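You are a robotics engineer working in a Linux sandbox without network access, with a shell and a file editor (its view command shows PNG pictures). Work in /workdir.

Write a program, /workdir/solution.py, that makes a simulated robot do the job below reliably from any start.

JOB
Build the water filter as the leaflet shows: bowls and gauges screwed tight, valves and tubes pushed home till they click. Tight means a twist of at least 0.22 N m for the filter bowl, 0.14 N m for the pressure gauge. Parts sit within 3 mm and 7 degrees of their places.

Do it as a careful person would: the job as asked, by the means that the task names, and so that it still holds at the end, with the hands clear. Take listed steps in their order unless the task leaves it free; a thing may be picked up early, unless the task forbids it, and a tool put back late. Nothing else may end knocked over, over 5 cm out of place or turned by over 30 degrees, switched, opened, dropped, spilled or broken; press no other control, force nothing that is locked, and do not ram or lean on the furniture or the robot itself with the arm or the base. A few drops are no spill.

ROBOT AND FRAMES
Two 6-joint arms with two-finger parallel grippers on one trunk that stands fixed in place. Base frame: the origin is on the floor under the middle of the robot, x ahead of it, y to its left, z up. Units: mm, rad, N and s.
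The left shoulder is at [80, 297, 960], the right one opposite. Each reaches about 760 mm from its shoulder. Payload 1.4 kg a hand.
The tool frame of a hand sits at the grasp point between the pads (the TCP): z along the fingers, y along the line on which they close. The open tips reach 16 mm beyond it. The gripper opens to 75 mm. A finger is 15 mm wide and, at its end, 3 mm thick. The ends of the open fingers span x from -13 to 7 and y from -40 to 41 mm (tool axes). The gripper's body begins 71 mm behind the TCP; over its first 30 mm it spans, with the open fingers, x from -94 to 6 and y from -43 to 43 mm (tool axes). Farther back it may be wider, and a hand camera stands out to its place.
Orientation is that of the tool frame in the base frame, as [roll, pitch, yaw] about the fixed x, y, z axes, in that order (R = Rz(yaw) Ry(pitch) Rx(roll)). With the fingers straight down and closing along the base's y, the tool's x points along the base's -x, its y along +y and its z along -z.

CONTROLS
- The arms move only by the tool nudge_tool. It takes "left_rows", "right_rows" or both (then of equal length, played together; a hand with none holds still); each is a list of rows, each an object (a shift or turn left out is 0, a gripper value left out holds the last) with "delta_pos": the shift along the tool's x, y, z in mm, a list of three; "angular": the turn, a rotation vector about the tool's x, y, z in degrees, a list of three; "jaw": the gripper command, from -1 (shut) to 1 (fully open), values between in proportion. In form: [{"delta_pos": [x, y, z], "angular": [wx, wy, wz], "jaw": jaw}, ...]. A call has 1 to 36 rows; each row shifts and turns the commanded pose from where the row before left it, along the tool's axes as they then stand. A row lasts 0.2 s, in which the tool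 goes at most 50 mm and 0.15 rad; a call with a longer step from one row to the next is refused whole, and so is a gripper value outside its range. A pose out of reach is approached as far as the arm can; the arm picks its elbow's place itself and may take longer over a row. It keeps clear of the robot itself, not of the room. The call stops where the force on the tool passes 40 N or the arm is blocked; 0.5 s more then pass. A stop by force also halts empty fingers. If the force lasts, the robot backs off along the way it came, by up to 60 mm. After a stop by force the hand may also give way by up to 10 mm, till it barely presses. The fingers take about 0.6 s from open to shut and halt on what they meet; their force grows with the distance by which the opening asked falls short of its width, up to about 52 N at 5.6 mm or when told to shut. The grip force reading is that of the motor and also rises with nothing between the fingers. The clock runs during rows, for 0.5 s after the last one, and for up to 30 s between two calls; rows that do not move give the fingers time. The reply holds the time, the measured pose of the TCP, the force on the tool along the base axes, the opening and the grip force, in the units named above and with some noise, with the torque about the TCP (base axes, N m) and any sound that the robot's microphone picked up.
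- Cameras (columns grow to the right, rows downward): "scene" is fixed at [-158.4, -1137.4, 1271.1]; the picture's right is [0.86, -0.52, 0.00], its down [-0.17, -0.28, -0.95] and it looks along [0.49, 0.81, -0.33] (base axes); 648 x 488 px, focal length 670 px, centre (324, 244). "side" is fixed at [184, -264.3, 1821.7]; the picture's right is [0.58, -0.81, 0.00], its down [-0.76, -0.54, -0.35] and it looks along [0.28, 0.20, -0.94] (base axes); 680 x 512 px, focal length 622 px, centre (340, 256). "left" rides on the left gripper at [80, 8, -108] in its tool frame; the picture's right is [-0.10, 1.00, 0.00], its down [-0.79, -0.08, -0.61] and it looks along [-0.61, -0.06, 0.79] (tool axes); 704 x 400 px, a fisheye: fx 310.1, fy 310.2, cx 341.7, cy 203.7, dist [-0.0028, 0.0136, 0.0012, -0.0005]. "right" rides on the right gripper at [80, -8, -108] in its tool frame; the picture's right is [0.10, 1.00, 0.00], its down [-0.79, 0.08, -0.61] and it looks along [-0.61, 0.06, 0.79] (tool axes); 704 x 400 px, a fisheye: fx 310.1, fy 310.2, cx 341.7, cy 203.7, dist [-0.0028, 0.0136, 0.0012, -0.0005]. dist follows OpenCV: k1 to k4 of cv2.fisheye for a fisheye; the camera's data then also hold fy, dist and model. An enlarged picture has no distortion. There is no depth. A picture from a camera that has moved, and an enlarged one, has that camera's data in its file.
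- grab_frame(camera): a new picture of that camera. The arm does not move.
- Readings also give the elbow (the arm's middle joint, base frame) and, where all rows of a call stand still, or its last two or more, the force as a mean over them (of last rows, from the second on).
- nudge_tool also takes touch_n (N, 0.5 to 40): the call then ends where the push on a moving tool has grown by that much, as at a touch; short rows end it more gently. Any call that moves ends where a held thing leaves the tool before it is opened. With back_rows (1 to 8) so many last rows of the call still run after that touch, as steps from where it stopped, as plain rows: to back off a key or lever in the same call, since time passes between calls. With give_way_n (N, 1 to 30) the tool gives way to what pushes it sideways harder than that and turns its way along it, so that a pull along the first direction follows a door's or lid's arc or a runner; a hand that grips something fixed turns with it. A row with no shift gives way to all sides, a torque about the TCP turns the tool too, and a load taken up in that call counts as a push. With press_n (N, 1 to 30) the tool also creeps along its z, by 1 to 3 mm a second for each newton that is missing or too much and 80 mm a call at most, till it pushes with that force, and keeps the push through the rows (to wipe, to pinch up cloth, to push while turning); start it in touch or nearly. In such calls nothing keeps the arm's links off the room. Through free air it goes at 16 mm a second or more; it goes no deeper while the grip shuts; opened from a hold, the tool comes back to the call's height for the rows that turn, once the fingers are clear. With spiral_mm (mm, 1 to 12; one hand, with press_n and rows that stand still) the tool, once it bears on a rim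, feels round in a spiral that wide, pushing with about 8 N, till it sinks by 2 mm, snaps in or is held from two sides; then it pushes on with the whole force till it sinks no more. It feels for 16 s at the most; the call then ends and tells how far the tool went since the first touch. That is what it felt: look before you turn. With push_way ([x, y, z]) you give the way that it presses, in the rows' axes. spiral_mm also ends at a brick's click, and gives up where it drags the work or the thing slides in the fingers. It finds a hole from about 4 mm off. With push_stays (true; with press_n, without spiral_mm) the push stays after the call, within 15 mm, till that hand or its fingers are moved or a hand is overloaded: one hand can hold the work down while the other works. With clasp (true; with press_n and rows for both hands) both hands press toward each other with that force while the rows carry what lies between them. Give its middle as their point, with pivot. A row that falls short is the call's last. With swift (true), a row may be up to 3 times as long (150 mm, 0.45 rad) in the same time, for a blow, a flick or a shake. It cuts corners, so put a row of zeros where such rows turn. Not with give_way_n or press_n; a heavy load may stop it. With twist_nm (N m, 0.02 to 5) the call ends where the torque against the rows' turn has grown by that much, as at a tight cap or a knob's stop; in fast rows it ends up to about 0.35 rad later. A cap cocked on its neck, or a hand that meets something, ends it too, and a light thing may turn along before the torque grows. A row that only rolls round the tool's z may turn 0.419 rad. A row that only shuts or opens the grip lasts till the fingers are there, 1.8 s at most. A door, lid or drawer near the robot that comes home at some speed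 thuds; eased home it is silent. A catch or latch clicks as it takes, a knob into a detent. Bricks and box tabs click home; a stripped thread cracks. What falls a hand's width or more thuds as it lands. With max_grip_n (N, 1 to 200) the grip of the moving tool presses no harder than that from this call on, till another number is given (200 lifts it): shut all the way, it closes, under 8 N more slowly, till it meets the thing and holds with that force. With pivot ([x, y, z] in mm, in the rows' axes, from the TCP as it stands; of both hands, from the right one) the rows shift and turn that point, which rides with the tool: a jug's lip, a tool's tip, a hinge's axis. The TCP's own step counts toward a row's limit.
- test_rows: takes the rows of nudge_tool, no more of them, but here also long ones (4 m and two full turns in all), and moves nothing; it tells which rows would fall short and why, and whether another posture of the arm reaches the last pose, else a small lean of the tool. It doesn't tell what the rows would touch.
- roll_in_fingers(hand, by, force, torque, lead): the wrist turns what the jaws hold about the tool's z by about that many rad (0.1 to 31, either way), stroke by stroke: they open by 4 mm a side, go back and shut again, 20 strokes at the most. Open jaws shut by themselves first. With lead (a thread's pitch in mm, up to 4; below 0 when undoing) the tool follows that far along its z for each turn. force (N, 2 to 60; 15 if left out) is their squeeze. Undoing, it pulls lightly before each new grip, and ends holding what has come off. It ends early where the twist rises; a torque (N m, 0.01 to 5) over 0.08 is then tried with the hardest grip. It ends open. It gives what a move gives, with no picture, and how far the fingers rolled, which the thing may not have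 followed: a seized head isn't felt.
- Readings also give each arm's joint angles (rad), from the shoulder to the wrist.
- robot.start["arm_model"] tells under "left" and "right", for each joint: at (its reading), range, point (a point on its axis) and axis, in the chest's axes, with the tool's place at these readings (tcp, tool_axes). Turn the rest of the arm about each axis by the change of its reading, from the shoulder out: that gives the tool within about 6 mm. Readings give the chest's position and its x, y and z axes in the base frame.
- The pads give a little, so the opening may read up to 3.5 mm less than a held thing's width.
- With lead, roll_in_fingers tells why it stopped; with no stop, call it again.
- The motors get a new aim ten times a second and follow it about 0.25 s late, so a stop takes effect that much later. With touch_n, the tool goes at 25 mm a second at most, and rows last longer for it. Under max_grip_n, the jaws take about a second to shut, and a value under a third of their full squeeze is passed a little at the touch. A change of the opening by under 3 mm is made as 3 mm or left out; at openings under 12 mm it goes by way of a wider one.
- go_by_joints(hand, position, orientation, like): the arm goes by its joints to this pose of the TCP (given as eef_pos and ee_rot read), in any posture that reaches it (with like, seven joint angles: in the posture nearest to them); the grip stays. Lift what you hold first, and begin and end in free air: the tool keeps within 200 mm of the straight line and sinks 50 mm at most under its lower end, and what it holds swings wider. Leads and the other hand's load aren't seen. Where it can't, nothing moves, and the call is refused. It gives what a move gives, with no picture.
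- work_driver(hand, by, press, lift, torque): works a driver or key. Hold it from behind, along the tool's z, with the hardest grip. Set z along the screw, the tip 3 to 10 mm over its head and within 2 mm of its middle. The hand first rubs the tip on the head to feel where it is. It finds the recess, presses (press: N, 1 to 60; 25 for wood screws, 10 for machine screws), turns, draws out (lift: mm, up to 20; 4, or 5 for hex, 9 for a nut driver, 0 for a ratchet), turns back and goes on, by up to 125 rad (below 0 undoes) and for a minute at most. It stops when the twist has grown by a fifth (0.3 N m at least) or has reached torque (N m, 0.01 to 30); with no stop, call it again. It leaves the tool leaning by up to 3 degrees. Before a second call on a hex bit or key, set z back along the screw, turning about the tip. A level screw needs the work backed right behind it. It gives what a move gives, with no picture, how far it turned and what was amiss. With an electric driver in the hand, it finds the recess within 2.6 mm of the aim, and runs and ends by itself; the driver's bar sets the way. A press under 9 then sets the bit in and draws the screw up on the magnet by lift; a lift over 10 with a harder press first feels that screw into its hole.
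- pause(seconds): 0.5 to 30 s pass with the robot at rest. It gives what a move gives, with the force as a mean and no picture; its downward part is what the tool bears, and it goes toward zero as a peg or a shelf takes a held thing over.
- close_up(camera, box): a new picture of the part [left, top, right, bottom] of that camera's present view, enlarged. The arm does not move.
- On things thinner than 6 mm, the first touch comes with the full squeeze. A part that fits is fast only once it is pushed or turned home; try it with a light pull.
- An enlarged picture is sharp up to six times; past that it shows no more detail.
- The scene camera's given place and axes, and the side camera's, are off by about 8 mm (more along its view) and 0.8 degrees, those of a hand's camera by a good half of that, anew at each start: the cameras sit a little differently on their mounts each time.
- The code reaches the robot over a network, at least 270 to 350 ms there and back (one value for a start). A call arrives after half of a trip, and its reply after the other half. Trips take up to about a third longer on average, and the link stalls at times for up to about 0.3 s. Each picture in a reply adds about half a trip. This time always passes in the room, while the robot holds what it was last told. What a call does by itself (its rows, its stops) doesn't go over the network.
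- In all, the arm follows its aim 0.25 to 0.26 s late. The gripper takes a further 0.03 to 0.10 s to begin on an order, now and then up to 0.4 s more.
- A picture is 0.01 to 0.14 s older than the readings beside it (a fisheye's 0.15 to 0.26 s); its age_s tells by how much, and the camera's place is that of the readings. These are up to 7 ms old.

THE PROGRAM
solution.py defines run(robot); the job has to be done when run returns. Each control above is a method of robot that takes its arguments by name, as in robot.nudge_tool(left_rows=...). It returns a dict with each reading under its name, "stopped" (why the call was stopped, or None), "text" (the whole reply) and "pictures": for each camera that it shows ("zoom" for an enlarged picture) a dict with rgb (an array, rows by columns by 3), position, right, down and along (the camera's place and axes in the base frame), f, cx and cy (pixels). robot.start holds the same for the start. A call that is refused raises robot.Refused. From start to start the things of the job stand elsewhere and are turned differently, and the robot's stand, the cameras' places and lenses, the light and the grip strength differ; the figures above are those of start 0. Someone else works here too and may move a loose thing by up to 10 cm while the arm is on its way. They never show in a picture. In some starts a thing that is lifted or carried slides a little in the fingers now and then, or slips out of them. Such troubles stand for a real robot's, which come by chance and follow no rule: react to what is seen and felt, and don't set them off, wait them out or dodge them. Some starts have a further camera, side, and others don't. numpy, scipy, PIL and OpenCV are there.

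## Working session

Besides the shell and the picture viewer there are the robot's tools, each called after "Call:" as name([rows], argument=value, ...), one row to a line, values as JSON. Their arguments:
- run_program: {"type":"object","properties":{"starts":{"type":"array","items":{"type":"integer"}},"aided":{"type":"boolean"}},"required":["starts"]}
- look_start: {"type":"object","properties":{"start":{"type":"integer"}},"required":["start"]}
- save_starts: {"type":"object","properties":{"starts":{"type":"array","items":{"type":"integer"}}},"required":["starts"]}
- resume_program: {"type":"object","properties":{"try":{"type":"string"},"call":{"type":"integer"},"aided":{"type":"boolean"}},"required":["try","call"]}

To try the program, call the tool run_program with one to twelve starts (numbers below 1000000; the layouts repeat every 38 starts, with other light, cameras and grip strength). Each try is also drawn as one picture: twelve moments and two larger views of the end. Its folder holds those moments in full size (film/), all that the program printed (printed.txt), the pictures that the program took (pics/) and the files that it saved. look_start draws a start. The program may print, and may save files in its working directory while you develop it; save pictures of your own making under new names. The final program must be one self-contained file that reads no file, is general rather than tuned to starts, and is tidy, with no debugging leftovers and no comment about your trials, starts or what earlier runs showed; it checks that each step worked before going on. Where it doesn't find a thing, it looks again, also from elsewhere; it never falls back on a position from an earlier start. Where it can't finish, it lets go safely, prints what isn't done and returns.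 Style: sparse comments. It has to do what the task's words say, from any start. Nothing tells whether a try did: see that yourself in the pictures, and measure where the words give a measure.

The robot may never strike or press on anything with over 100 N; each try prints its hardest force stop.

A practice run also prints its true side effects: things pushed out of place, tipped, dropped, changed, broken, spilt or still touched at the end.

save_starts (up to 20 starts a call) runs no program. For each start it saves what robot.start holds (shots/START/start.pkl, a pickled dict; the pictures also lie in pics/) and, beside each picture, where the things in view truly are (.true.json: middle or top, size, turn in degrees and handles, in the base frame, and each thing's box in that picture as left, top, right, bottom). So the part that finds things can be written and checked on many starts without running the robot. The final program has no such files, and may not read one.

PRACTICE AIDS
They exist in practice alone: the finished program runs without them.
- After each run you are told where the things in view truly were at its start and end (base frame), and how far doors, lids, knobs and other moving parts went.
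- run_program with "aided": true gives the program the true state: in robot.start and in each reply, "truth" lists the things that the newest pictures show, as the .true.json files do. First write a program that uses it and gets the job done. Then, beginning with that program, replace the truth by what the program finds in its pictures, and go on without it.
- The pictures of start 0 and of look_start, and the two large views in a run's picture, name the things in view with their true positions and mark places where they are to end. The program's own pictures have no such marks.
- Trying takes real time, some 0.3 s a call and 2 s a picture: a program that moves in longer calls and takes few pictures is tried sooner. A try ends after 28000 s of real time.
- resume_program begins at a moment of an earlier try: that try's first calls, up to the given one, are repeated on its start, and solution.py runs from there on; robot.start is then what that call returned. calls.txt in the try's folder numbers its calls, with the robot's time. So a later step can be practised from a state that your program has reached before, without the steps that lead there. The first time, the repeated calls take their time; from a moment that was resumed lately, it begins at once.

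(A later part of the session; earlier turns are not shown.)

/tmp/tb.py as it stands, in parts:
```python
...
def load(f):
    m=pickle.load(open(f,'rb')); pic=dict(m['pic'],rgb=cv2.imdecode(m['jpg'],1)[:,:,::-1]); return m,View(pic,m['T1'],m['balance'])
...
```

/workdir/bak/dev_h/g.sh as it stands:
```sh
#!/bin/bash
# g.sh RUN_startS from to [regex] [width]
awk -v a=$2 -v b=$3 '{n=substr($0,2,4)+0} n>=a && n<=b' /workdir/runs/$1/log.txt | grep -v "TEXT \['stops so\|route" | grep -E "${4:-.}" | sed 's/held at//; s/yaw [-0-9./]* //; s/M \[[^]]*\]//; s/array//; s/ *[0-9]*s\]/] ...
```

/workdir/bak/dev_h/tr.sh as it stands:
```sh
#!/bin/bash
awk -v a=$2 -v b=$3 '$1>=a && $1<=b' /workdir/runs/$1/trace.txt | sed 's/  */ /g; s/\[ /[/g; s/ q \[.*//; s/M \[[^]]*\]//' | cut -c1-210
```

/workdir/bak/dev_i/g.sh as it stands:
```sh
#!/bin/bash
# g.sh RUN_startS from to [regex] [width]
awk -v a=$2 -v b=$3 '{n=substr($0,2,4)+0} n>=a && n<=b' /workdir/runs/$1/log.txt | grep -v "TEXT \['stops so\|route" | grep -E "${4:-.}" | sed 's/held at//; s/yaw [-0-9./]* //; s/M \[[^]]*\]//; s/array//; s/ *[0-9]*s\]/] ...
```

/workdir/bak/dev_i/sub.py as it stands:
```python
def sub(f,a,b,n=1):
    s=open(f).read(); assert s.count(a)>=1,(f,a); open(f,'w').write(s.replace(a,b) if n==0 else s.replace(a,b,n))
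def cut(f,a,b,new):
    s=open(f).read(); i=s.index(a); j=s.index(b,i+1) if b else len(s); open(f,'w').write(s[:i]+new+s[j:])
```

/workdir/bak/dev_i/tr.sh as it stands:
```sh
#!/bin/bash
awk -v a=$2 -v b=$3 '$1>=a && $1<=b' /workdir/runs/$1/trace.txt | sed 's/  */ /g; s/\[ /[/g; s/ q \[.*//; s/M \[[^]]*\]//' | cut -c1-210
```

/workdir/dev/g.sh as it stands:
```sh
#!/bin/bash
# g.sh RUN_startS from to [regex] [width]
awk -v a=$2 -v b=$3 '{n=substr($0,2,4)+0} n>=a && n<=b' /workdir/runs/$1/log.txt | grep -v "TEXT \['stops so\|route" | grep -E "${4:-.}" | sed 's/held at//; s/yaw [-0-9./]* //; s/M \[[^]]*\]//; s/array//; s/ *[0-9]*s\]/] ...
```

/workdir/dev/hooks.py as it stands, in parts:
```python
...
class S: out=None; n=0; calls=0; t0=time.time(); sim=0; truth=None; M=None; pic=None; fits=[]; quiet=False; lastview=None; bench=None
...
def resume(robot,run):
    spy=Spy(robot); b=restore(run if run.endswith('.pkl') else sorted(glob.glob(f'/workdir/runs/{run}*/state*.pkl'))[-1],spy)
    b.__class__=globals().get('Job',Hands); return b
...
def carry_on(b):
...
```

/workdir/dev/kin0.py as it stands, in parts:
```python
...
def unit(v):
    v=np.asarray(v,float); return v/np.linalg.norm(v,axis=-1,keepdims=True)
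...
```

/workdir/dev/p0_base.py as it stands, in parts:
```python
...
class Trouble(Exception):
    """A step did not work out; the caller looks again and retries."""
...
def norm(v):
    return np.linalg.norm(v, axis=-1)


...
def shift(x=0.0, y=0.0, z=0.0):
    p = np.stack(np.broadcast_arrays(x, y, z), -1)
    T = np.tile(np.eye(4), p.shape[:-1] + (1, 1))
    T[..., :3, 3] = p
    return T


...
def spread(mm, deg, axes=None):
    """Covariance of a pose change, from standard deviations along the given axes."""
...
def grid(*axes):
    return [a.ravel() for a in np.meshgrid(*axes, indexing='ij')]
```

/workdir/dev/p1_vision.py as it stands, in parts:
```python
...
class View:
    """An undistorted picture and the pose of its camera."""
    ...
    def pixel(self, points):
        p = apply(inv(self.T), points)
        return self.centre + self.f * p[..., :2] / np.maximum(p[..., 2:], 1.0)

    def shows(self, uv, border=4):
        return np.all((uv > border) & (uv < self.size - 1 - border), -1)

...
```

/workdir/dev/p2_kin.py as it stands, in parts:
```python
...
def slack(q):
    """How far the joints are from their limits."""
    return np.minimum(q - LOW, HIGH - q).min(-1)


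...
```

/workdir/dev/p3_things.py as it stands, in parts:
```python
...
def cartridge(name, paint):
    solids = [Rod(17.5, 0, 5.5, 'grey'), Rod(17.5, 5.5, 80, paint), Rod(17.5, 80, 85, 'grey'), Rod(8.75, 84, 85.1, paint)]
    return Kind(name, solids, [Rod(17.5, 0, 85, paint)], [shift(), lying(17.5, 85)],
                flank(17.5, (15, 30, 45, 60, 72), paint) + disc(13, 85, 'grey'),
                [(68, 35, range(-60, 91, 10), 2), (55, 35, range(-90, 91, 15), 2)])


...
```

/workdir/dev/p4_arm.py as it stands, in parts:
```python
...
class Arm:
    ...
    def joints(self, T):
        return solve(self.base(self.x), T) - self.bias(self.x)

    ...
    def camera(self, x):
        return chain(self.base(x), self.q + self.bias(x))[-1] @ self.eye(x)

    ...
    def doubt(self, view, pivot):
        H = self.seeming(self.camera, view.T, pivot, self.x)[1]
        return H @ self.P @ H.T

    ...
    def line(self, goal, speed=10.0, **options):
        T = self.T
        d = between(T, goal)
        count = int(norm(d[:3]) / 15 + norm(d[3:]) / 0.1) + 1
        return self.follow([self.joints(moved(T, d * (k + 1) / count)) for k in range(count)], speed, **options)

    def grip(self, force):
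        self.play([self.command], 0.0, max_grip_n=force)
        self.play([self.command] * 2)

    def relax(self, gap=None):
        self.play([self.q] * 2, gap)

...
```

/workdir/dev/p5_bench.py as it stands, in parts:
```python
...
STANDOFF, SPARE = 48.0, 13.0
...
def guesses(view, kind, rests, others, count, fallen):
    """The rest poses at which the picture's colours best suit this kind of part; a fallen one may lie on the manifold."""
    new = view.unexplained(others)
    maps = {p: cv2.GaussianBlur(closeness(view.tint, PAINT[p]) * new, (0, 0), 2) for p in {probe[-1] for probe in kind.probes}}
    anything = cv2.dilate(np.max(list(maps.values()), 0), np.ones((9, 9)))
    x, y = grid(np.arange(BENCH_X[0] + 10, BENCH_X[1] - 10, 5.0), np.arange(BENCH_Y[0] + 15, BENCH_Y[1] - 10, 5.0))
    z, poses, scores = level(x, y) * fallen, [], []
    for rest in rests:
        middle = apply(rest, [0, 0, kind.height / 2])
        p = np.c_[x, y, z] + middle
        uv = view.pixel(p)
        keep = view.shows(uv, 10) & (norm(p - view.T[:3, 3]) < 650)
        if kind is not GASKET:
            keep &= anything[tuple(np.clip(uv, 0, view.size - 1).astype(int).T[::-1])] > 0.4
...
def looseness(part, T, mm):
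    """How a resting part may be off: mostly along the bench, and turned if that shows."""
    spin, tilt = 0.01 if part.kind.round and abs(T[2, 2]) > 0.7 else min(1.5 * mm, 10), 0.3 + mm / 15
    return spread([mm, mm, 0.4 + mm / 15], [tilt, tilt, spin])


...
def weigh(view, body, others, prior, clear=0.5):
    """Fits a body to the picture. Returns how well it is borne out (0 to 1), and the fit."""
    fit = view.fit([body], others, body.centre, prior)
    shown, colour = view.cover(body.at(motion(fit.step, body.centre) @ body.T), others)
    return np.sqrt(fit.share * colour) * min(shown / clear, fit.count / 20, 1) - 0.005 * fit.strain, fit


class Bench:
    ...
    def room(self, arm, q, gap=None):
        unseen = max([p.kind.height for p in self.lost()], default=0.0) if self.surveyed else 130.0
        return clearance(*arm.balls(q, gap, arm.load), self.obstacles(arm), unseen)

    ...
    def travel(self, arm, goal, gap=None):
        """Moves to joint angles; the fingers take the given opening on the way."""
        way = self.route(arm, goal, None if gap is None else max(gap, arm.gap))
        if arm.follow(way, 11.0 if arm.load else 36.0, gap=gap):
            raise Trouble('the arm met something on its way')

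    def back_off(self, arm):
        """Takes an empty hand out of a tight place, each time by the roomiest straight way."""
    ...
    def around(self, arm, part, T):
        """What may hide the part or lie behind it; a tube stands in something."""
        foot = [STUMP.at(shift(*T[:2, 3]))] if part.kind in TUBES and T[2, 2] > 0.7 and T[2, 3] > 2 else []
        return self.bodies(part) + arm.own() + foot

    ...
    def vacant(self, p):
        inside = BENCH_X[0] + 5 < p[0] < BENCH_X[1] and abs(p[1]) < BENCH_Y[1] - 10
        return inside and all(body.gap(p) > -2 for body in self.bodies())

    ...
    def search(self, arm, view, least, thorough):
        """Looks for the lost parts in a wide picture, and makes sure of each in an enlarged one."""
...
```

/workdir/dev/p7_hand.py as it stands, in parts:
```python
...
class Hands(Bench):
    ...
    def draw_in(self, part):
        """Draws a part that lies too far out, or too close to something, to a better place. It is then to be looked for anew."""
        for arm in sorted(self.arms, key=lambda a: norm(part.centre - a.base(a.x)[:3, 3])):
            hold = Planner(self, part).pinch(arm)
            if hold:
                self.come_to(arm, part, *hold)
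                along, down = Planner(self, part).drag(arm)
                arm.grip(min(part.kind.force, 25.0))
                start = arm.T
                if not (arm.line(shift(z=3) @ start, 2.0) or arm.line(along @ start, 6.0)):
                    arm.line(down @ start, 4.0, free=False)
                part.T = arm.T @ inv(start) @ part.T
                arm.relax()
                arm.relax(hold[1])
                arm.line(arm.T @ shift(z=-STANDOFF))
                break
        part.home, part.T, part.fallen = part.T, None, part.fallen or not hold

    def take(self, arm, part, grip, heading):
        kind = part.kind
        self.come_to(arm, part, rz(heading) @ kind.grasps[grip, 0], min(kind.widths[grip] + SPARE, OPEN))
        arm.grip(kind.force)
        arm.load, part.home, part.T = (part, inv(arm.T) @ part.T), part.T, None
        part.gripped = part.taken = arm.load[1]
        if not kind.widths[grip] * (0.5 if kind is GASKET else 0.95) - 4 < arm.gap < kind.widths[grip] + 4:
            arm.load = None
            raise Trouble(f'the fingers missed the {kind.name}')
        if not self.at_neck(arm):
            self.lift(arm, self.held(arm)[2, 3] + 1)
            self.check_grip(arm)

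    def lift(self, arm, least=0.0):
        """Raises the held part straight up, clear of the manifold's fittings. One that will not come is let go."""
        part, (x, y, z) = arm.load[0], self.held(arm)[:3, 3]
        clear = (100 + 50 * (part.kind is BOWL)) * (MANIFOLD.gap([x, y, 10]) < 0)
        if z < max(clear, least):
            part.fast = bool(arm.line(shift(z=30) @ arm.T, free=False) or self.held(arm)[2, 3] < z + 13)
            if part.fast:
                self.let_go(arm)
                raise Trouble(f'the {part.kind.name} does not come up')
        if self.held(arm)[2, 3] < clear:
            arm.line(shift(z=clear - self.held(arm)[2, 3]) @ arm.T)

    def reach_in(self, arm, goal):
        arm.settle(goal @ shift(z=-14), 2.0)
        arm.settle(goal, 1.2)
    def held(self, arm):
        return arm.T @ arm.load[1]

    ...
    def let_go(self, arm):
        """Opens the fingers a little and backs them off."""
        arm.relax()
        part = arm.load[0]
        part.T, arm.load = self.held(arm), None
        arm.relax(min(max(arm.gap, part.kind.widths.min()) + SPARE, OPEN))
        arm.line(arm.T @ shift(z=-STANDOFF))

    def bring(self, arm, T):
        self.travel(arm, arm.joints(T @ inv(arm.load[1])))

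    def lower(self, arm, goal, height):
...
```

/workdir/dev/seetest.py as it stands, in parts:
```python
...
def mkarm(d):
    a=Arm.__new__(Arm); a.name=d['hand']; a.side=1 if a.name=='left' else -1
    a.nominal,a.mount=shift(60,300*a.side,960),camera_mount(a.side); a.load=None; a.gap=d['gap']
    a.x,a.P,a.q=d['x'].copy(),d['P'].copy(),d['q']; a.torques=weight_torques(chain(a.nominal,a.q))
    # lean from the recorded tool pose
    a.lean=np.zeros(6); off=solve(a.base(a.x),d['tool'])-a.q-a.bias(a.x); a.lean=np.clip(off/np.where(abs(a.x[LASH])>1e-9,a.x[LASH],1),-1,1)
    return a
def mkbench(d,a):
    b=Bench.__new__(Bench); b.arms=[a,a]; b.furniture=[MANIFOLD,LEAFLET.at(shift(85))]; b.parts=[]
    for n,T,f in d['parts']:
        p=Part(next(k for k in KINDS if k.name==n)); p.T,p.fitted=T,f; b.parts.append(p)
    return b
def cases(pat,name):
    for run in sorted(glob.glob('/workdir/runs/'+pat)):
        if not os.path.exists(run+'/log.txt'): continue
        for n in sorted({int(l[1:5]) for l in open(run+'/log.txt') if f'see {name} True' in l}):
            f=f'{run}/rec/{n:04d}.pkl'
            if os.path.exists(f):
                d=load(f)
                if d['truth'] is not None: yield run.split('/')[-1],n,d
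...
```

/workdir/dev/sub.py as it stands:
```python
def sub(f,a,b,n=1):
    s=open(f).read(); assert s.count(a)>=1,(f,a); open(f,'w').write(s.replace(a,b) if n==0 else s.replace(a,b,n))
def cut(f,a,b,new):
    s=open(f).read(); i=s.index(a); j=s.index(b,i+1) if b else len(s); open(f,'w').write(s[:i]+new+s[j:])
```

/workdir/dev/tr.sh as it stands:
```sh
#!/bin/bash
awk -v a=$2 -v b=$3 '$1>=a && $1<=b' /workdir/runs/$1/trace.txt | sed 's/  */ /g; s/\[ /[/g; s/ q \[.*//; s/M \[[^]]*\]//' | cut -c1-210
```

```bash
cd /workdir; bash dev/g.sh 067_start209 612 690 . 160 | grep -v "twist\|push" | head -60; bash dev/tr.sh 067_start209 622 650 | cut -c1-200
```

```text
[ 613] lower to -3.0 got [ 0.7 2.3 -0.2] F [-1.1 -1.8 5.5] gap 50.9 grip 53.4
[ 616] put bowl [-164.9 -276.8 62.6]
[ 616] plan bowl at [-165. -277. 63.] c2.7 left h64 t30 135 seat 1.2s
[ 619] see outlet valve True (([ -48.2, -254.1, 9.1]), 'err [-0.3 -3.8 2.2] tilt 90.4/90')
[ 619] see inlet tube True (([ -71.8, -366.5, 40.9]), 'err [ 1.2 -1.5 -0.1] tilt 0.4/0')
[ 619] see bowl True (([-166.1, -274.2, 62.9]), 'err [ 0.9 -1.2 -0.1] tilt 0.4/0')
[ 619] plan bowl at [-166. -274. 63.] c2.7 left h64 t30 135 seat 1.0s
[ 621] see bowl True (([-168.7, -274.9, 63.3]), 'err [-1.7 -1.9 0.3] tilt 1.5/0')
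[ 624] see bowl True (([-167.3, -274. , 63.5]), 'err [-0.3 -1. 0.5] tilt 1.7/0')
[ 628] grip F [2.7 0.1 2.8] gap 50.2 grip 54.3
[ 630] see_held 0.4965986394557823 [-170.8 -274.3 24.9] lean [1.8 1.4] err [ 0.2 -0.8 1.4] tilt 2.2/1
[ 630] see_held 0.46308724832214765 [-171.1 -274.9 23.1] lean [ 0.8 -0.5] err [-1.2 -3.4 -0.4] tilt 0.9/1
[ 633] TROUBLE Trouble the hand is held back
[ 636] see_held 0.0 [-133. -260.6 17.3] lean [-5.5 -0.3] err [-14.1 -20.9 13.5] tilt 5.5/39
[ 636] see_held 0.0 [-133. -260.6 17.3] lean [-5.5 -0.3] err [-14.1 -20.9 13.5] tilt 5.5/39
[ 639] NUDGED filter bowl [-177. -235. 61.] by [-17. 7. -1.] tilt 54
[ 640] TROUBLE Trouble no bowl can be taken
[ 643] see_held 0.0 [-177. -276.3 27. ] lean [2.8 1.2] err [-11.9 -30. 8.4] tilt 3.0/54
[ 643] see_held 0.0 [-177. -276.3 27. ] lean [2.8 1.2] err [-11.9 -30. 8.4] tilt 3.0/54
[ 647] NUDGED filter bowl [-155. -243. 65.] by [ 0. 0. -6.] tilt 55
[ 647] lower to -3.0 got [0. 1. 0.7] F [-3. 1.6 4.9] gap 50.5 grip 54.0
[ 650] put bowl [-167.1 -273.8 63.5]
[ 653] plan bowl at [-167. -274. 64.] c2.7 left h64 t30 165 seat 1.0s
[ 655] see outlet valve True (([ -48.4, -253.5, 9.1]), 'err [-0.4 -3.3 2.1] tilt 90.4/90')
[ 655] see inlet tube True (([ -72.5, -365.1, 40.7]), 'err [ 0.5 -0.1 -0.3] tilt 0.5/0')
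[ 675] see bowl True (([-152.2, -250.6, 26.2]), 'err [ 1.4 -1.5 -0.8] tilt 89.9/91')
[ 675] plan bowl at [-152. -251. 26.] c3.8 left h64 t75 22 seat 0.7s
[ 678] see outlet valve True (([ -47.9, -254.5, 9. ]), 'err [ 0.1 -4.3 2.1] tilt 90.5/90')
[ 678] see inlet tube True (([ -72.3, -365.9, 40.7]), 'err [ 0.7 -0.9 -0.3] tilt 0.5/0')
[ 678] see bowl True (([-151.9, -249.3, 26.3]), 'err [ 1.7 -0.2 -0.7] tilt 89.5/91')
[ 678] plan bowl at [-152. -249. 26.] c3.8 left h64 t75 22 seat 0.5s
[ 680] see bowl True (([-152.5, -250.3, 26.9]), 'err [ 1.1 -1.1 -0.2] tilt 90.4/91')
[ 681] see bowl True (([-152.5, -250.3, 26.9]), 'err [ 1.1 -1.1 -0.1] tilt 90.6/91')
[ 687] grip F [ 0.6 -3.6 3.2] gap 50.9 grip 53.4
[ 689] see_held 0.5739130434782609 [-125.7 -191. 52.9] lean [-24.8 -51.6] err [ 0.8 -1.2 1.4] tilt 91.4/92
[ 689] see_held 0.5701754385964912 [-125.5 -191. 52.7] lean [-24.9 -51.6] err [ 0.9 -1.2 1.3] tilt 91.3/92
622 l hop<settle<come_to 9 at [-153.7 -245.1 115. ] moved [1.2 -3. -6.9 0.1 0.1 -0.1] short [-1.2 -1.8 -0.7 -0.6 0.2 0.7] F [-0.4 1.4 2.4]  gap 65.0 grip 0.1 room 25.0
623 l hop<settle<come_to 9 at [-157.3 -245.9 114.3] moved [-1.2 -3.1 -7.5 -0.1 0.1 0.2] short [0.6 -2. -0.2 -0.3 0. 0.3] F [-1.5 2.4 2. ]  gap 65.0 grip 0.0 room 25.0
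625 l follow<line<settle 7 at [-163.8 -262.1 86.3] moved [-5.9 -16. -27.8 -0.1 0.1 -0.2] short [3.5 -1.3 -0.2 -0.1 -0.6 0.7] F [-3.9 6.1 -0.1]  gap 65.0 grip 0.0 room 25.0
626 l follow<line<settle 4 at [-165.3 -269.2 74.6] moved [-1.4 -7.1 -11.7 -0.1 -0.1 0.1] short [2.5 -0.8 -0.6 0.1 -0.6 0.7] F [-3.5 4. 0.6]  gap 65.0 grip 0.0 room 25.0
627 l grip<take<place 1 at [-165.3 -269.4 74.7] moved [-0. -0.2 0.1 0.1 -0.1 0.1] short [2.4 -0.8 -0.5 -0.1 -0.5 0.5] F [2.1 -0.2 3.3]  gap 50.2 grip 54.3 room 25.0
628 l grip<take<place 2 at [-165.3 -269.4 74.7] moved [0. 0. 0. 0. 0. 0.] short [2.1 -0.7 -0.6 -0.1 -0.4 0.5] F [2.7 0.1 2.8]  gap 50.2 grip 54.3 room 25.0
629 l follow<line<lift 7 at [-166.7 -267.9 98.5] moved [-1.5 1.5 23.7 0.5 0.4 -0. ] short [0.5 -0.3 6.6 -0.1 -0.2 -0. ] F [0.4 -0.3 -4.6]  gap 50.2 grip 53.2 room 25.0
631 l follow<travel<bring 33 at [2.2 -84.9 229.5] moved [168.9 182.9 131. -0.2 -0.2 52.4] short [1.3 9.2 -8.6 3. 0.5 -0.5] F [-8.2 0.6 6. ]  gap 50.9 grip 53.8 room 25.0
632 l follow<line<settle 4 at [4.6 -82.9 228.6] moved [2.4 2. -0.9 0.2 0.5 -0.4] short [0.8 9.7 -7.2 3. -0.3 0.3] F [-8.3 -0.4 14.5]  gap 50.9 grip 53.8 room 25.0
633 l relax<ease<settle 2 at [4.8 -84.1 230.3] moved [0.2 -1.2 1.7 -0.3 0.1 -0.3] short [-0. 1.5 -1.7 0.3 -0.1 0.3] F [-1. -1.5 11.2]  gap 50.9 grip 53.9 room 25.0
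634 l relax<withdraw<attempt 2 at [4.8 -84.2 230. ] moved [-0.1 -0.1 -0.3 -0.1 -0. -0.2] short [-0.1 -0.2 0. 0.1 0. 0.1] F [-6. 0.3 9.8]  gap 50.9 grip 54.1 room 25.0
635 l follow<travel<bring 36 at [-138.3 -256.3 90.9] moved [-143. -172.1 -139.1 4.9 -6.4 -52.1] short [-26.4 -11.1 13.3 -1.7 6.8 0.3] F [-1.4 5.6 6.7]  gap 50.9 grip 53.9 room 25.0
637 l follow<line<settle 7 at [-169.8 -273. 83.6] moved [-31.6 -16.6 -7.3 -2.9 7.4 -0.1] short [4.2 2.2 -1.9 0.9 -0.6 0.9] F [-1.7 4.1 4.7]  gap 50.5 grip 53.9 room 25.0
638 l hop<settle<put_down 9 at [-184.3 -259.7 79.7] moved [-17.1 10.4 -11.1 2.6 5.3 1.3] short [20.5 -9.9 1.4 -2.5 -5.9 -0.6] F [0.8 -1.8 5.1]  gap 50.5 grip 53.8 room 25.0
639 l relax<ease<settle 2 at [-201.3 -254.3 77.8] moved [-16.9 5.4 -1.9 1.1 4.3 0.1] short [17.2 -5.4 1.8 -1.1 -4.3 -0.1] F [-0.4 0.8 0. ]  gap 50.5 grip 53.7 room 25.0
640 r relax<back_off<withdraw 2 at [-285.5 -619.4 378.5] moved [-0.7 0. 0.6 -0.2 0. 0. ] short [0.7 -0. -0.6 0.2 -0. -0. ] F [0.7 -0.7 1.9]  gap 63.8 grip 0.0 room 25.0
641 l relax<withdraw<attempt 2 at [-203.8 -253.2 76.8] moved [-2.5 1. -1. 0.3 0.5 0.1] short [2.5 -1. 0.9 -0.3 -0.5 -0.1] F [5.8 -4.5 2.4]  gap 50.5 grip 54.3 room 25.0
642 l follow<travel<bring 8 at [-171.6 -270.2 100.4] moved [32.1 -17. 23.6 -3.8 -8.5 -1.5] short [6.6 -2.3 5.4 -0.7 -2.5 -0.4] F [0.3 -0.5 -4.1]  gap 50.5 grip 54.2 room 25.0
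644 l follow<line<settle 5 at [-166.5 -269.2 85.5] moved [5.1 1. -14.9 -0.3 -1.7 0.4] short [3.4 -0.6 -3.6 -0.1 -0.9 -0.4] F [0.5 -0.5 0.8]  gap 50.5 grip 54.1 room 25.0
645 l hop<settle<put_down 9 at [-164.9 -269.2 85.1] moved [0.6 -0.2 -6. -0.1 -0.3 -0.2] short [2. -0.4 -3.9 -0. -0.6 -0.2] F [-0.8 0.2 1.8]  gap 50.5 grip 54.3 room 25.0
646 l hop<settle<put_down 9 at [-165.1 -268.5 82.8] moved [0.2 0.2 -7.9 -0.1 -0.2 -0. ] short [2.4 -0.7 -1.7 -0.1 -0.5 -0.1] F [0.6 -1.1 0.5]  gap 50.5 grip 53.4 room 25.0
647 l follow<line<lower 6 at [-165.3 -268.4 75.3] moved [-0.2 0.1 -7.5 0.2 0.2 0.1] short [0.7 -1.4 -5. -0.3 -0.4 0.2] F [-3. 1.6 4.9]  gap 50.5 grip 54.0 room 25.0
648 l relax<let_go<put_down 2 at [-165.1 -268.9 75.7] moved [0.2 -0.5 0.5 -0.1 -0. -0. ] short [-0.5 0.3 -0.8 0.2 -0. -0. ] F [-4.5 5.2 -0.6]  gap 50.5 grip 54.0 room 25.0
649 l relax<let_go<put_down 2 at [-164.1 -270.1 77. ] moved [1. -1.3 1.3 -0.2 -0.2 0. ] short [-0.8 1.3 -1.2 0.2 0.2 -0. ] F [-4.9 5.3 -0.5]  gap 63.8 grip 0.1 room 25.0
650 l follow<line<let_go 8 at [-154.9 -247.1 115.1] moved [9.2 23.1 38.1 0.5 0.4 -0.2] short [-1.8 -0.1 3.7 -0.5 -0.1 -0.4] F [-1.3 -0.6 -1.6]  gap 63.8 grip 0.0 room 25.0
```

```bash
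cd /workdir; python3 dev/show.py 067_start209 3 0.55 630 636r 643r; cat > /tmp/d.py <<'F'
import re,glob,numpy as np
rows=[]
for f in sorted(glob.glob('/workdir/runs/06[5-7]_start*/trace.txt')):
    for l in open(f):
        if 'travel<bring' in l:
            v=[np.array(x.split(),float) for x in re.findall(r'\[([^\]]*)\]',l)]
            gap=float(re.search(r'gap ([\d.]+)',l)[1])
            if v[0][2]>150 and abs(v[0][0])<60 and gap>30: rows.append((f.split('/')[3],l.split()[0],*v[0],*v[2],*v[3],gap))
A=np.array([r[2:] for r in rows]); np.set_printoptions(suppress=True,precision=1,linewidth=200)
print(len(A)); print(np.quantile(A[:,3:12],[0,.05,.5,.95,1],axis=0))
for r in rows:
    if np.linalg.norm(r[5:8])>11: print(r[0],r[1],np.array(r[2:]))
F
python3 /tmp/d.py
```

```text
123
[[ -3.1  -3.3  -8.6  -2.   -2.5  -1.1 -10.9  -9.4  -5.3]
 [ -1.5  -2.1  -1.8  -1.1  -1.7  -1.   -9.5  -6.8  -3.9]
 [  1.4   0.4   2.    0.4  -0.6  -0.2  -5.6   0.   -1.1]
 [  4.4   3.3   6.6   1.5   0.6   0.9   1.7   5.6   2.2]
 [  7.3   9.2  13.1   3.    1.2   1.    5.9   8.8   6. ]]
066_start196 494 [ -3.8 -86.  206.3   2.4   0.3  13.1   0.7  -2.3   0.9   5.9  -0.3  -2.5  51.1]
067_start209 631 [  2.2 -84.9 229.5   1.3   9.2  -8.6   3.    0.5  -0.5  -8.2   0.6   6.   50.9]
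```

View /tmp/m.png

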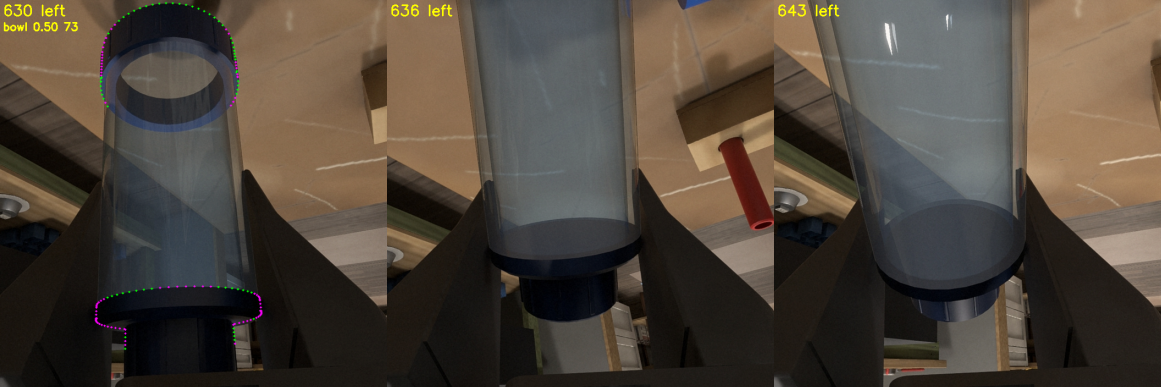

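```bash
cd /workdir/dev; cp -r /workdir/dev /workdir/bak/dev_j; python3 - <<'F'
from sub import sub
sub('p7_hand.py','''        clear = (100 + 50 * (part.kind is BOWL)) * (MANIFOLD.gap([x, y, 10]) < 0)
        if z < max(clear, least):
            part.fast = bool(arm.line(shift(z=30) @ arm.T, free=False) or self.held(arm)[2, 3] < z + 13)
            if part.fast:
                self.let_go(arm)
                raise Trouble(f'the {part.kind.name} does not come up')
        if self.held(arm)[2, 3] < clear:
            arm.line(shift(z=clear - self.held(arm)[2, 3]) @ arm.T)
''','''        clear = (100 + 50 * (part.kind is BOWL)) * (MANIFOLD.gap([x, y, 10]) < 0)
        top, loose = max(clear, least), not clear and part.kind not in TUBES
        if z < top:
            # a stretched arm sags under its load, so a small rise tells only of a part in a fitting
            part.fast = bool(arm.line(shift(z=30) @ arm.T, free=loose) or not loose and self.held(arm)[2, 3] < z + 13)
            if part.fast:
                self.let_go(arm)
                raise Trouble(f'the {part.kind.name} does not come up')
        if self.held(arm)[2, 3] < top:
            arm.line(shift(z=top + 4 - self.held(arm)[2, 3]) @ arm.T)
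''')
sub('p7_hand.py',"self.lift(arm, self.held(arm)[2, 3] + 1)","self.lift(arm, self.held(arm)[2, 3] + 20)")
sub('p7_hand.py','''        self.travel(arm, arm.joints(T @ inv(arm.load[1])))
''','''        """Carries the held part to a pose, or a little above it if that leaves more room."""
        q = arm.joints(shift(z=[0, 8, 16]) @ T @ inv(arm.load[1]))
        self.travel(arm, q[np.argmax(self.room(arm, q) + 200 * np.minimum(slack(q), 0.1))])
''')
sub('p7_hand.py','''                arm.grip(min(part.kind.force, 25.0))
                start = arm.T
                if not (arm.line(shift(z=3) @ start, 2.0) or arm.line(along @ start, 6.0)):
                    arm.line(down @ start, 4.0, free=False)
                part.T = arm.T @ inv(start) @ part.T
                arm.relax()
                arm.relax(hold[1])
                arm.line(arm.T @ shift(z=-STANDOFF))
                break
''','''                arm.grip(7.0)
                start = arm.T
                if arm.gap > 5 and not (arm.line(shift(z=3) @ start, 2.0) or arm.line(along @ start, 6.0)):
                    arm.line(down @ start, 4.0, free=False)
                part.T = arm.T @ inv(start) @ part.T
                arm.relax()
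                self.back_off(arm)
                break
''')
sub('p5_bench.py',"x, y = grid(np.arange(BENCH_X[0] + 10, BENCH_X[1] - 10, 5.0), np.arange(BENCH_Y[0] + 15, BENCH_Y[1] - 10, 5.0))","x, y = grid(np.arange(BENCH_X[0] - 5, BENCH_X[1] - 10, 5.0), np.arange(BENCH_Y[0] - 5, BENCH_Y[1] + 6, 5.0))")
sub('p5_bench.py',"inside = BENCH_X[0] + 5 < p[0] < BENCH_X[1] and abs(p[1]) < BENCH_Y[1] - 10","inside = BENCH_X[0] - 12 < p[0] < BENCH_X[1] and abs(p[1]) < BENCH_Y[1] + 12")
F
cat > seetest2.py <<'F'
from seetest import *
import multiprocessing
K=CARTRIDGES[0]
def one(a):
    run,n,d=a; rng=np.random.default_rng(n)
    ts=[t for t in d['truth'] if K.name in t['name'] and t['tilt']<2 and t['centre'][2]<790]
    if not ts: return
    c=np.array(ts[0]['centre'])-d['M']; out=[]
    offs=[rng.normal(0,2,2),None]
    for seen in (1,9):
        for s in K.solids[:3]: s.seen=seen
        for off in offs:
            a=mkarm(d); b=mkbench(d,a); v=View(d['pic'],a.camera(a.x),d['balance'])
            if not v.shows(v.pixel(c),60): return
            p=next(p for p in b.parts if p.kind is K)
            far=off is None
            if far: off=25*unit((c-v.T[:3,3])[:2])
            p.T=shift(*(c[:2]+off)); p.doubt=4.0
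            w,fit=weigh(v,p,b.around(a,p,p.T),2*a.doubt(v,p.centre)+looseness(p,p.T,4)+spread(1,.5),0.4)
            e=(p.centre+fit.step[:3]-c)
            out+=[w,fit.count,norm(e[:2])]
    return run,n,c[:2].round(),out
if __name__=='__main__':
    with multiprocessing.Pool(2) as P: R=[r for r in P.imap(one,cases('06[5-7]_*',K.name)) if r]
    A=np.array([r[3] for r in R]); print(len(A)); print(np.quantile(A,[0,.05,.25,.5,.75,.95,1],axis=0))
    for r in R:
        o=r[3]
        if min(o[0],o[6])<0.62 or max(o[2],o[8])>5 or (o[3]>0.45 and o[5]>8) or (o[9]>0.45 and o[11]>8): print(r[0],r[1],r[2],np.array(o))
F
OMP_NUM_THREADS=1 python3 seetest2.py
```

```text
151
[[  0.01   2.     0.16  -0.     0.     0.17   0.38  48.     0.16   0.31  30.     0.18]
 [  0.71  51.     0.95   0.38  22.5    0.83   0.67  90.5    0.99   0.37  47.     0.77]
 [  0.82  93.     1.97   0.53  59.     1.78   0.81 127.5    1.73   0.48 102.5    1.74]
 [  0.91 120.     3.     0.7   92.     2.95   0.9  203.     2.64   0.68 124.     3.07]
 [  0.95 156.5    4.02   0.8  139.5    7.95   0.94 228.     3.69   0.78 177.5    6.22]
 [  0.97 180.     5.64   0.84 179.    24.43   0.96 234.5    5.29   0.82 233.    22.3 ]
 [  0.99 186.     6.8    0.87 186.    26.46   0.98 238.     6.88   0.85 236.    25.27]]
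065_start50 146 [100. 432.] [  0.77 165.     3.57   0.46  41.    24.83   0.74 211.     3.68   0.35  92.     3.77]
065_start51 44 [179. 268.] [  0.82  69.     2.98   0.68  42.    19.59   0.88 177.     3.43   0.71 171.     0.37]
065_start51 161 [179. 268.] [  0.68  53.     5.28   0.64  59.     8.37   0.67 174.     2.37   0.44  93.     6.94]
065_start53 151 [ 47. 351.] [  0.78  77.     4.64   0.5   38.    15.24   0.82 203.     2.6    0.51 106.    12.96]
065_start53 154 [ 47. 351.] [  0.78  85.     3.17   0.48  40.    14.5    0.78 195.     1.11   0.5  121.     5.28]
065_start54 145 [-195.  341.] [  0.82 124.     4.82   0.53  52.    23.08   0.79 222.     3.96   0.49 114.     8.18]
065_start54 146 [-195.  341.] [  0.79 121.     4.27   0.51  52.    25.22   0.79 235.     3.06   0.48 115.     9.6 ]
065_start56 47 [-111.  492.] [  0.96 153.     5.93   0.79 157.     5.27   0.96 231.     5.83   0.79 234.     5.43]
065_start56 168 [-111.  492.] [  0.97 107.     5.36   0.84 107.     5.07   0.94 111.     5.35   0.8  111.     5.06]
065_start56 170 [-111.  492.] [  0.8  183.     6.6    0.44  95.     6.21   0.78 229.     6.82   0.38 100.     6.09]
065_start56 172 [-111.  492.] [  0.77 179.     4.82   0.58 181.     4.55   0.74 218.     5.03   0.57 227.     4.53]
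065_start57 166 [-123.  158.] [  0.96 148.     1.52   0.78 148.     1.36   0.96 229.     1.45   0.46  59.    16.08]
065_start59 167 [-32. 198.] [  0.93  49.     1.66   0.55  13.    26.46   0.9  101.     1.66   0.55  31.    24.63]
065_start59 172 [-32. 198.] [  0.8   98.     1.17   0.56  54.    15.49   0.77 204.     1.14   0.46  99.     9.52]
066_start190 148 [-35. 420.] [ 0.95 88.    5.34  0.84 91.    4.83  0.92 98.    5.42  0.8  98.    4.91]
066_start197 146 [-155.  403.] [  0.84 130.     2.12   0.66  96.    23.14   0.85 226.     2.56   0.67 213.     2.94]
066_start197 147 [-155.  403.] [  0.85 131.     1.54   0.64  89.    23.38   0.85 222.     1.79   0.55 111.    23.59]
066_start198 166 [184. 267.] [  0.88  76.     4.92   0.58  25.    20.74   0.9  127.     4.81   0.76 126.     4.  ]
066_start198 171 [184. 267.] [  0.72  76.     4.45   0.38  27.    19.46   0.7  200.     2.11   0.49 131.    18.66]
066_start198 173 [184. 267.] [  0.74  77.     4.38   0.41  28.    19.56   0.7  201.     1.87   0.45 103.    20.11]
066_start199 206 [-18. 236.] [  0.88 151.     3.51   0.56  88.    10.75   0.88 231.     3.15   0.5  110.    10.52]
067_start202 40 [100. 432.] [  0.98 117.     5.33   0.83 119.     0.86   0.98 187.     5.24   0.81 183.     1.51]
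067_start202 143 [100. 432.] [  0.91 180.     3.14   0.45  59.     9.75   0.89 228.     3.07   0.73 226.     2.61]
067_start202 145 [100. 432.] [  0.88 160.     3.05   0.48  43.    18.14   0.85 219.     2.85   0.46 108.     4.35]
067_start203 43 [179. 268.] [  0.75  48.     3.3    0.65  37.    24.66   0.86 159.     3.83   0.68 151.     2.55]
067_start203 144 [179. 268.] [  0.61  49.     6.3    0.69  42.    24.22   0.74 135.     5.17   0.53  89.     5.57]
067_start203 148 [179. 268.] [ 0.73 44.    5.26  0.61 23.   25.49  0.78 77.    5.16  0.64 72.    6.43]
067_start203 152 [179. 268.] [  0.64  61.     2.6    0.29  20.    16.02   0.58 163.     2.44   0.34  87.     9.32]
067_start203 154 [179. 268.] [ 0.01  2.    2.65 -0.    0.   23.05  0.38 55.    3.1   0.31 45.   21.18]
067_start203 167 [174. 269.] [  0.82 162.     6.     0.47  90.     2.95   0.84 220.     5.57   0.35  56.     6.68]
067_start203 228 [174. 269.] [ 0.72 78.    6.68  0.55 75.    3.78  0.71 93.    6.88  0.38 37.    6.31]
067_start203 230 [174. 269.] [  0.53  68.     6.67   0.32  19.    17.13   0.44 104.     6.18   0.43  84.    24.6 ]
067_start203 232 [174. 269.] [  0.59  67.     6.48   0.33  19.    15.56   0.53 172.     3.85   0.41  82.    11.33]
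067_start205 152 [ 47. 351.] [  0.83  94.     4.04   0.54  44.    15.2    0.83 215.     2.41   0.47 117.     5.13]
067_start205 155 [ 47. 351.] [  0.77  96.     2.45   0.52  51.    15.21   0.77 221.     1.     0.44 122.     6.24]
067_start206 196 [-195.  341.] [  0.83 118.     3.86   0.62  62.    24.33   0.86 220.     3.28   0.55 110.    24.24]
067_start206 197 [-195.  341.] [  0.86 119.     3.5    0.62  62.    24.54   0.87 223.     3.06   0.57 128.     8.77]
067_start208 46 [-111.  492.] [  0.95 149.     5.03   0.78 149.     4.46   0.95 226.     4.87   0.79 228.     4.53]
067_start208 145 [-111.  492.] [  0.82 179.     6.8    0.42  82.     6.02   0.82 233.     6.72   0.41 115.     1.84]
067_start209 142 [-123.  158.] [  0.93 144.     2.1    0.56  40.    17.51   0.92 225.     2.08   0.56  74.    24.21]
067_start209 143 [-123.  158.] [  0.94 146.     2.64   0.56  40.    17.02   0.94 229.     2.64   0.55  72.    23.43]
067_start211 146 [-32. 198.] [ 0.91 47.    1.09  0.58 14.   26.44  0.87 96.    1.11  0.57 33.   25.27]
067_start211 149 [-32. 198.] [  0.84 104.     2.6    0.54  53.    14.47   0.83 216.     2.78   0.53 124.     7.27]
067_start211 151 [-32. 198.] [  0.82  98.     1.66   0.57  52.    18.08   0.8  210.     1.63   0.61 198.     1.3 ]
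067_start236 216 [184. 267.] [  0.77  58.     3.71   0.54  22.    25.11   0.81 112.     3.63   0.66 102.     1.72]
067_start236 218 [184. 267.] [  0.72  70.     3.55   0.57  72.     2.15   0.66 180.     1.72   0.48 111.    15.2 ]
067_start236 219 [184. 267.] [  0.74  70.     3.19   0.39  20.    18.89   0.67 179.     1.3    0.49 112.    16.28]
```

```bash
cd /workdir/dev; for k in 1 2; do sed "s/K=CARTRIDGES\[0\]/K=CARTRIDGES[$k]/" seetest2.py > /tmp/st.py; cp /tmp/st.py seetest3.py; OMP_NUM_THREADS=1 python3 seetest3.py | head -8; done; rm seetest3.py
```

```text
160
[[  0.65  55.     0.09   0.11   9.     0.07   0.64  63.     0.09   0.12  11.     0.07]
 [  0.82 101.     0.53   0.19  18.95   0.54   0.82 118.9    0.46   0.19  22.     0.56]
 [  0.89 151.75   1.29   0.58  97.     1.35   0.89 155.     1.28   0.6  120.     1.35]
 [  0.92 225.     1.93   0.72 160.5    2.3    0.92 260.5    1.94   0.72 171.     2.43]
 [  0.93 267.     2.7    0.77 261.     5.91   0.93 287.     2.7    0.77 284.25   4.82]
 [  0.95 295.15   3.99   0.81 295.1   26.28   0.95 298.     3.9    0.81 298.05  24.48]
 [  0.96 323.     5.75   0.84 323.    32.4    0.96 323.     5.75   0.84 323.    29.53]]
172
[[  0.59  56.     0.05  -0.     7.     0.2    0.61  56.     0.06  -0.     7.     0.22]
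 [  0.7   80.1    0.57   0.12  18.     0.66   0.72  87.55   0.61   0.15  20.     0.62]
 [  0.82 112.     1.29   0.59  88.75   1.33   0.82 114.     1.31   0.57  94.75   1.3 ]
 [  0.85 157.     1.9    0.67 117.5    2.13   0.85 180.     1.92   0.67 133.5    2.18]
 [  0.88 229.25   2.66   0.71 226.75   3.92   0.88 273.     2.6    0.72 270.     6.31]
 [  0.93 286.45   3.53   0.76 286.    26.02   0.92 287.     3.53   0.77 287.    21.33]
 [  0.96 302.     8.1    0.79 304.    33.02   0.96 302.     8.1    0.79 304.    35.64]]
```

```bash
cd /workdir/dev; python3 - <<'F'
from sub import sub
sub('p3_things.py',"""    solids = [Rod(17.5, 0, 5.5, 'grey'), Rod(17.5, 5.5, 80, paint), Rod(17.5, 80, 85, 'grey'), Rod(8.75, 84, 85.1, paint)]
""","""    solids = [Rod(17.5, 0, 5.5, 'grey', seen=9), Rod(17.5, 5.5, 80, paint, seen=9), Rod(17.5, 80, 85, 'grey', seen=9),
              Rod(8.75, 84, 85.1, paint)]
""")
F
ls ../runs/067_start203/state0[45]* ../runs/067_start206/state05* ../runs/067_start211/state12* ../runs/067_start209/state02*; cat > res.sh <<'F'
#!/bin/bash
# res.sh RUN_startS CALL NSEATS : writes a stub that resumes and fills so many seats
cat > /workdir/solution.py <<G
import sys
sys.path.insert(0,'/workdir/dev')
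from hooks import *
def run(robot):
    b=resume(robot,'/workdir/runs/$1/state$(printf %04d $2).pkl'); S.quiet=True
    left=[s for st in b.steps for s in st if not s.part][:$3]
    b.steps=[[s for s in st if s.part or s in left] for st in b.steps]
    carry_on(b)
G
F
bash res.sh 067_start203 503 1
```

```text
../runs/067_start203/state0497.pkl
../runs/067_start203/state0501.pkl
../runs/067_start203/state0506.pkl
../runs/067_start203/state0569.pkl
../runs/067_start203/state0571.pkl
../runs/067_start206/state0574.pkl
../runs/067_start206/state0591.pkl
../runs/067_start206/state0593.pkl
../runs/067_start209/state0203.pkl
../runs/067_start209/state0217.pkl
../runs/067_start209/state0229.pkl
../runs/067_start209/state0242.pkl
../runs/067_start209/state0245.pkl
../runs/067_start211/state1205.pkl
../runs/067_start211/state1220.pkl
../runs/067_start211/state1236.pkl
```

Call:
resume_program(try="067_start203", call=503, aided=true)

```text
start 203: the program crashed; ended at 1171 s after 0 calls; force stops 0; side effects: none; picture: runs/068_start203/film.png
truly, at the start (base frame, mm): bowl gasket middle [415.0, -77.0, 755.0], turned -90.0 degrees; sediment cartridge middle [744.0, 103.0, 782.0], turned 70.0 degrees; bowl gasket middle [415.0, -165.0, 755.0], turned -90.0 degrees; carbon cartridge middle [362.0, 240.0, 782.0], turned -11.0 degrees; bowl gasket middle [415.0, -253.0, 755.0], turned -90.0 degrees; polishing cartridge middle [344.0, -210.0, 782.0], turned -59.0 degrees; filter bowl middle [424.0, -626.0, 767.0], turned 114.0 degrees; filter bowl middle [742.0, -485.0, 767.0], turned 152.0 degrees; filter bowl middle [396.0, -406.0, 767.0], turned 29.0 degrees; pressure gauge middle [590.0, 107.0, 757.0], turned 111.0 degrees; inlet valve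 middle [490.0, -27.0, 752.0], turned -18.0 degrees; inlet tube middle [492.0, -530.0, 781.0], turned -90.0 degrees; pressure gauge middle [433.0, 101.0, 757.0], turned 72.0 degrees; outlet valve middle [546.0, -437.0, 751.0], turned 130.0 degrees; outlet tube middle [548.0, -530.0, 781.0], turned -90.0 degrees
truly, at the end (base frame, mm): bowl gasket middle [573.0, -85.0, 773.0], turned -174.0 degrees; sediment cartridge middle [573.0, -85.0, 832.0], turned 93.0 degrees; bowl gasket middle [573.0, -165.0, 773.0], turned -152.0 degrees; carbon cartridge middle [573.0, -164.0, 832.0], turned -71.0 degrees; bowl gasket middle [572.0, -245.0, 773.0], turned -13.0 degrees; polishing cartridge middle [573.0, -245.0, 832.0], turned -59.0 degrees; filter bowl middle [501.0, -708.0, 765.0], turned 26.0 degrees; filter bowl middle [573.0, -165.0, 839.0], turned -85.0 degrees; filter bowl middle [573.0, -85.0, 839.0], turned -176.0 degrees; pressure gauge middle [590.0, 107.0, 757.0], turned 111.0 degrees; inlet valve middle [490.0, -27.0, 752.0], turned -18.0 degrees; inlet tube middle [492.0, -530.0, 781.0], turned -90.0 degrees; pressure gauge middle [433.0, 101.0, 757.0], turned 72.0 degrees; outlet valve middle [546.0, -437.0, 751.0], turned 130.0 degrees; outlet tube middle [548.0, -530.0, 781.0], turned -90.0 degrees
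Traceback (most recent call last):
  File "solution.py", line 5, in run
    b=resume(robot,'/workdir/runs/067_start203/state0503.pkl'); S.quiet=True
  File "/workdir/dev/hooks.py", line 130, in resume
    spy=Spy(robot); b=restore(run if run.endswith('.pkl') else sorted(glob.glob(f'/workdir/runs/{run}*/state*.pkl'))[-1],spy)
                      ~~~~~~~^^^^^^^^^^^^^^^^^^^^^^^^^^^^^^^^^^^^^^^^^^^^^^^^^^^^^^^^^^^^^^^^^^^^^^^^^^^^^^^^^^^^^^^^^^^^^^^^
  File "/workdir/dev/hooks.py", line 108, in restore
    b,S.calls,S.M=U(open(path,'rb')).load(); S.bench=b
                    ~~~~^^^^^^^^^^^
FileNotFoundError: [Errno 2] No such file or directory: '/workdir/runs/067_start203/state0503.pkl'
```

```bash
cd /workdir; ls; ls dev; cat dev/res.sh dev/devsol.sh dev/build.sh; cat solution.py; wc -l dev/p?_*.py
```

```text
__pycache__
bak
dev
lm.py
mont.py
pics
runs
shots
solution.py
start0
tab.py
__pycache__
a1.py
ba0.py
ba1.py
ba2.py
build.sh
c1.py
c2.py
c3.py
c4.py
cams006.pkl
cov.py
devsol.sh
dips.py
dl.py
droptest.py
dv.py
e1.py
e2.py
e3.py
ev.py
f1.py
f2.py
f3.py
f4.py
g.sh
g3.py
g4.py
g5.py
geo.py
gm.py
gm2.py
gm3.py
gm4.py
gr.py
gt2.py
hooks.py
k1.py
kc.py
kc2.py
kc_fn.py
kin0.py
lg.sh
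p0_base.py
p1_vision.py
p2_kin.py
p3_things.py
p4_arm.py
p5_bench.py
p6_plan.py
p7_hand.py
p8_job.py
pl1.py
pl10.py
pl11.py
pl2.py
pl3.py
pl4.py
pl5.py
pl6.py
pl7.py
pl8.py
pl9.py
q1.py
r1.py
r2.py
rec.py
res.sh
rg.py
seetest.py
seetest2.py
show.py
sub.py
sv.py
sv2.py
sv3.py
sv4.py
t1.py
tr.py
tr.sh
v1.py
v2.py
vt1.py
vt2.py
vt3.py
vt4.py
wb.py
yaws.py
#!/bin/bash
# res.sh RUN_startS CALL NSEATS : writes a stub that resumes and fills so many seats
cat > /workdir/solution.py <<G
import sys
sys.path.insert(0,'/workdir/dev')
from hooks import *
def run(robot):
    b=resume(robot,'/workdir/runs/$1/state$(printf %04d $2).pkl'); S.quiet=True
    left=[s for st in b.steps for s in st if not s.part][:$3]
    b.steps=[[s for s in st if s.part or s in left] for st in b.steps]
    carry_on(b)
G
#!/bin/bash
cat > /workdir/solution.py <<'F'
import sys
sys.path.insert(0,'/workdir/dev')
from hooks import *
def run(robot): whole(robot)
F
#!/bin/bash
cat /workdir/dev/p[0-8]*.py > /workdir/solution.py; wc -l /workdir/solution.py
import sys
sys.path.insert(0,'/workdir/dev')
from hooks import *
def run(robot):
    b=resume(robot,'/workdir/runs/067_start203/state0503.pkl'); S.quiet=True
    left=[s for st in b.steps for s in st if not s.part][:1]
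    b.steps=[[s for s in st if s.part or s in left] for st in b.steps]
    carry_on(b)
   103 dev/p0_base.py
   347 dev/p1_vision.py
    56 dev/p2_kin.py
   163 dev/p3_things.py
   247 dev/p4_arm.py
   363 dev/p5_bench.py
   242 dev/p6_plan.py
   175 dev/p7_hand.py
   257 dev/p8_job.py
  1953 total
```

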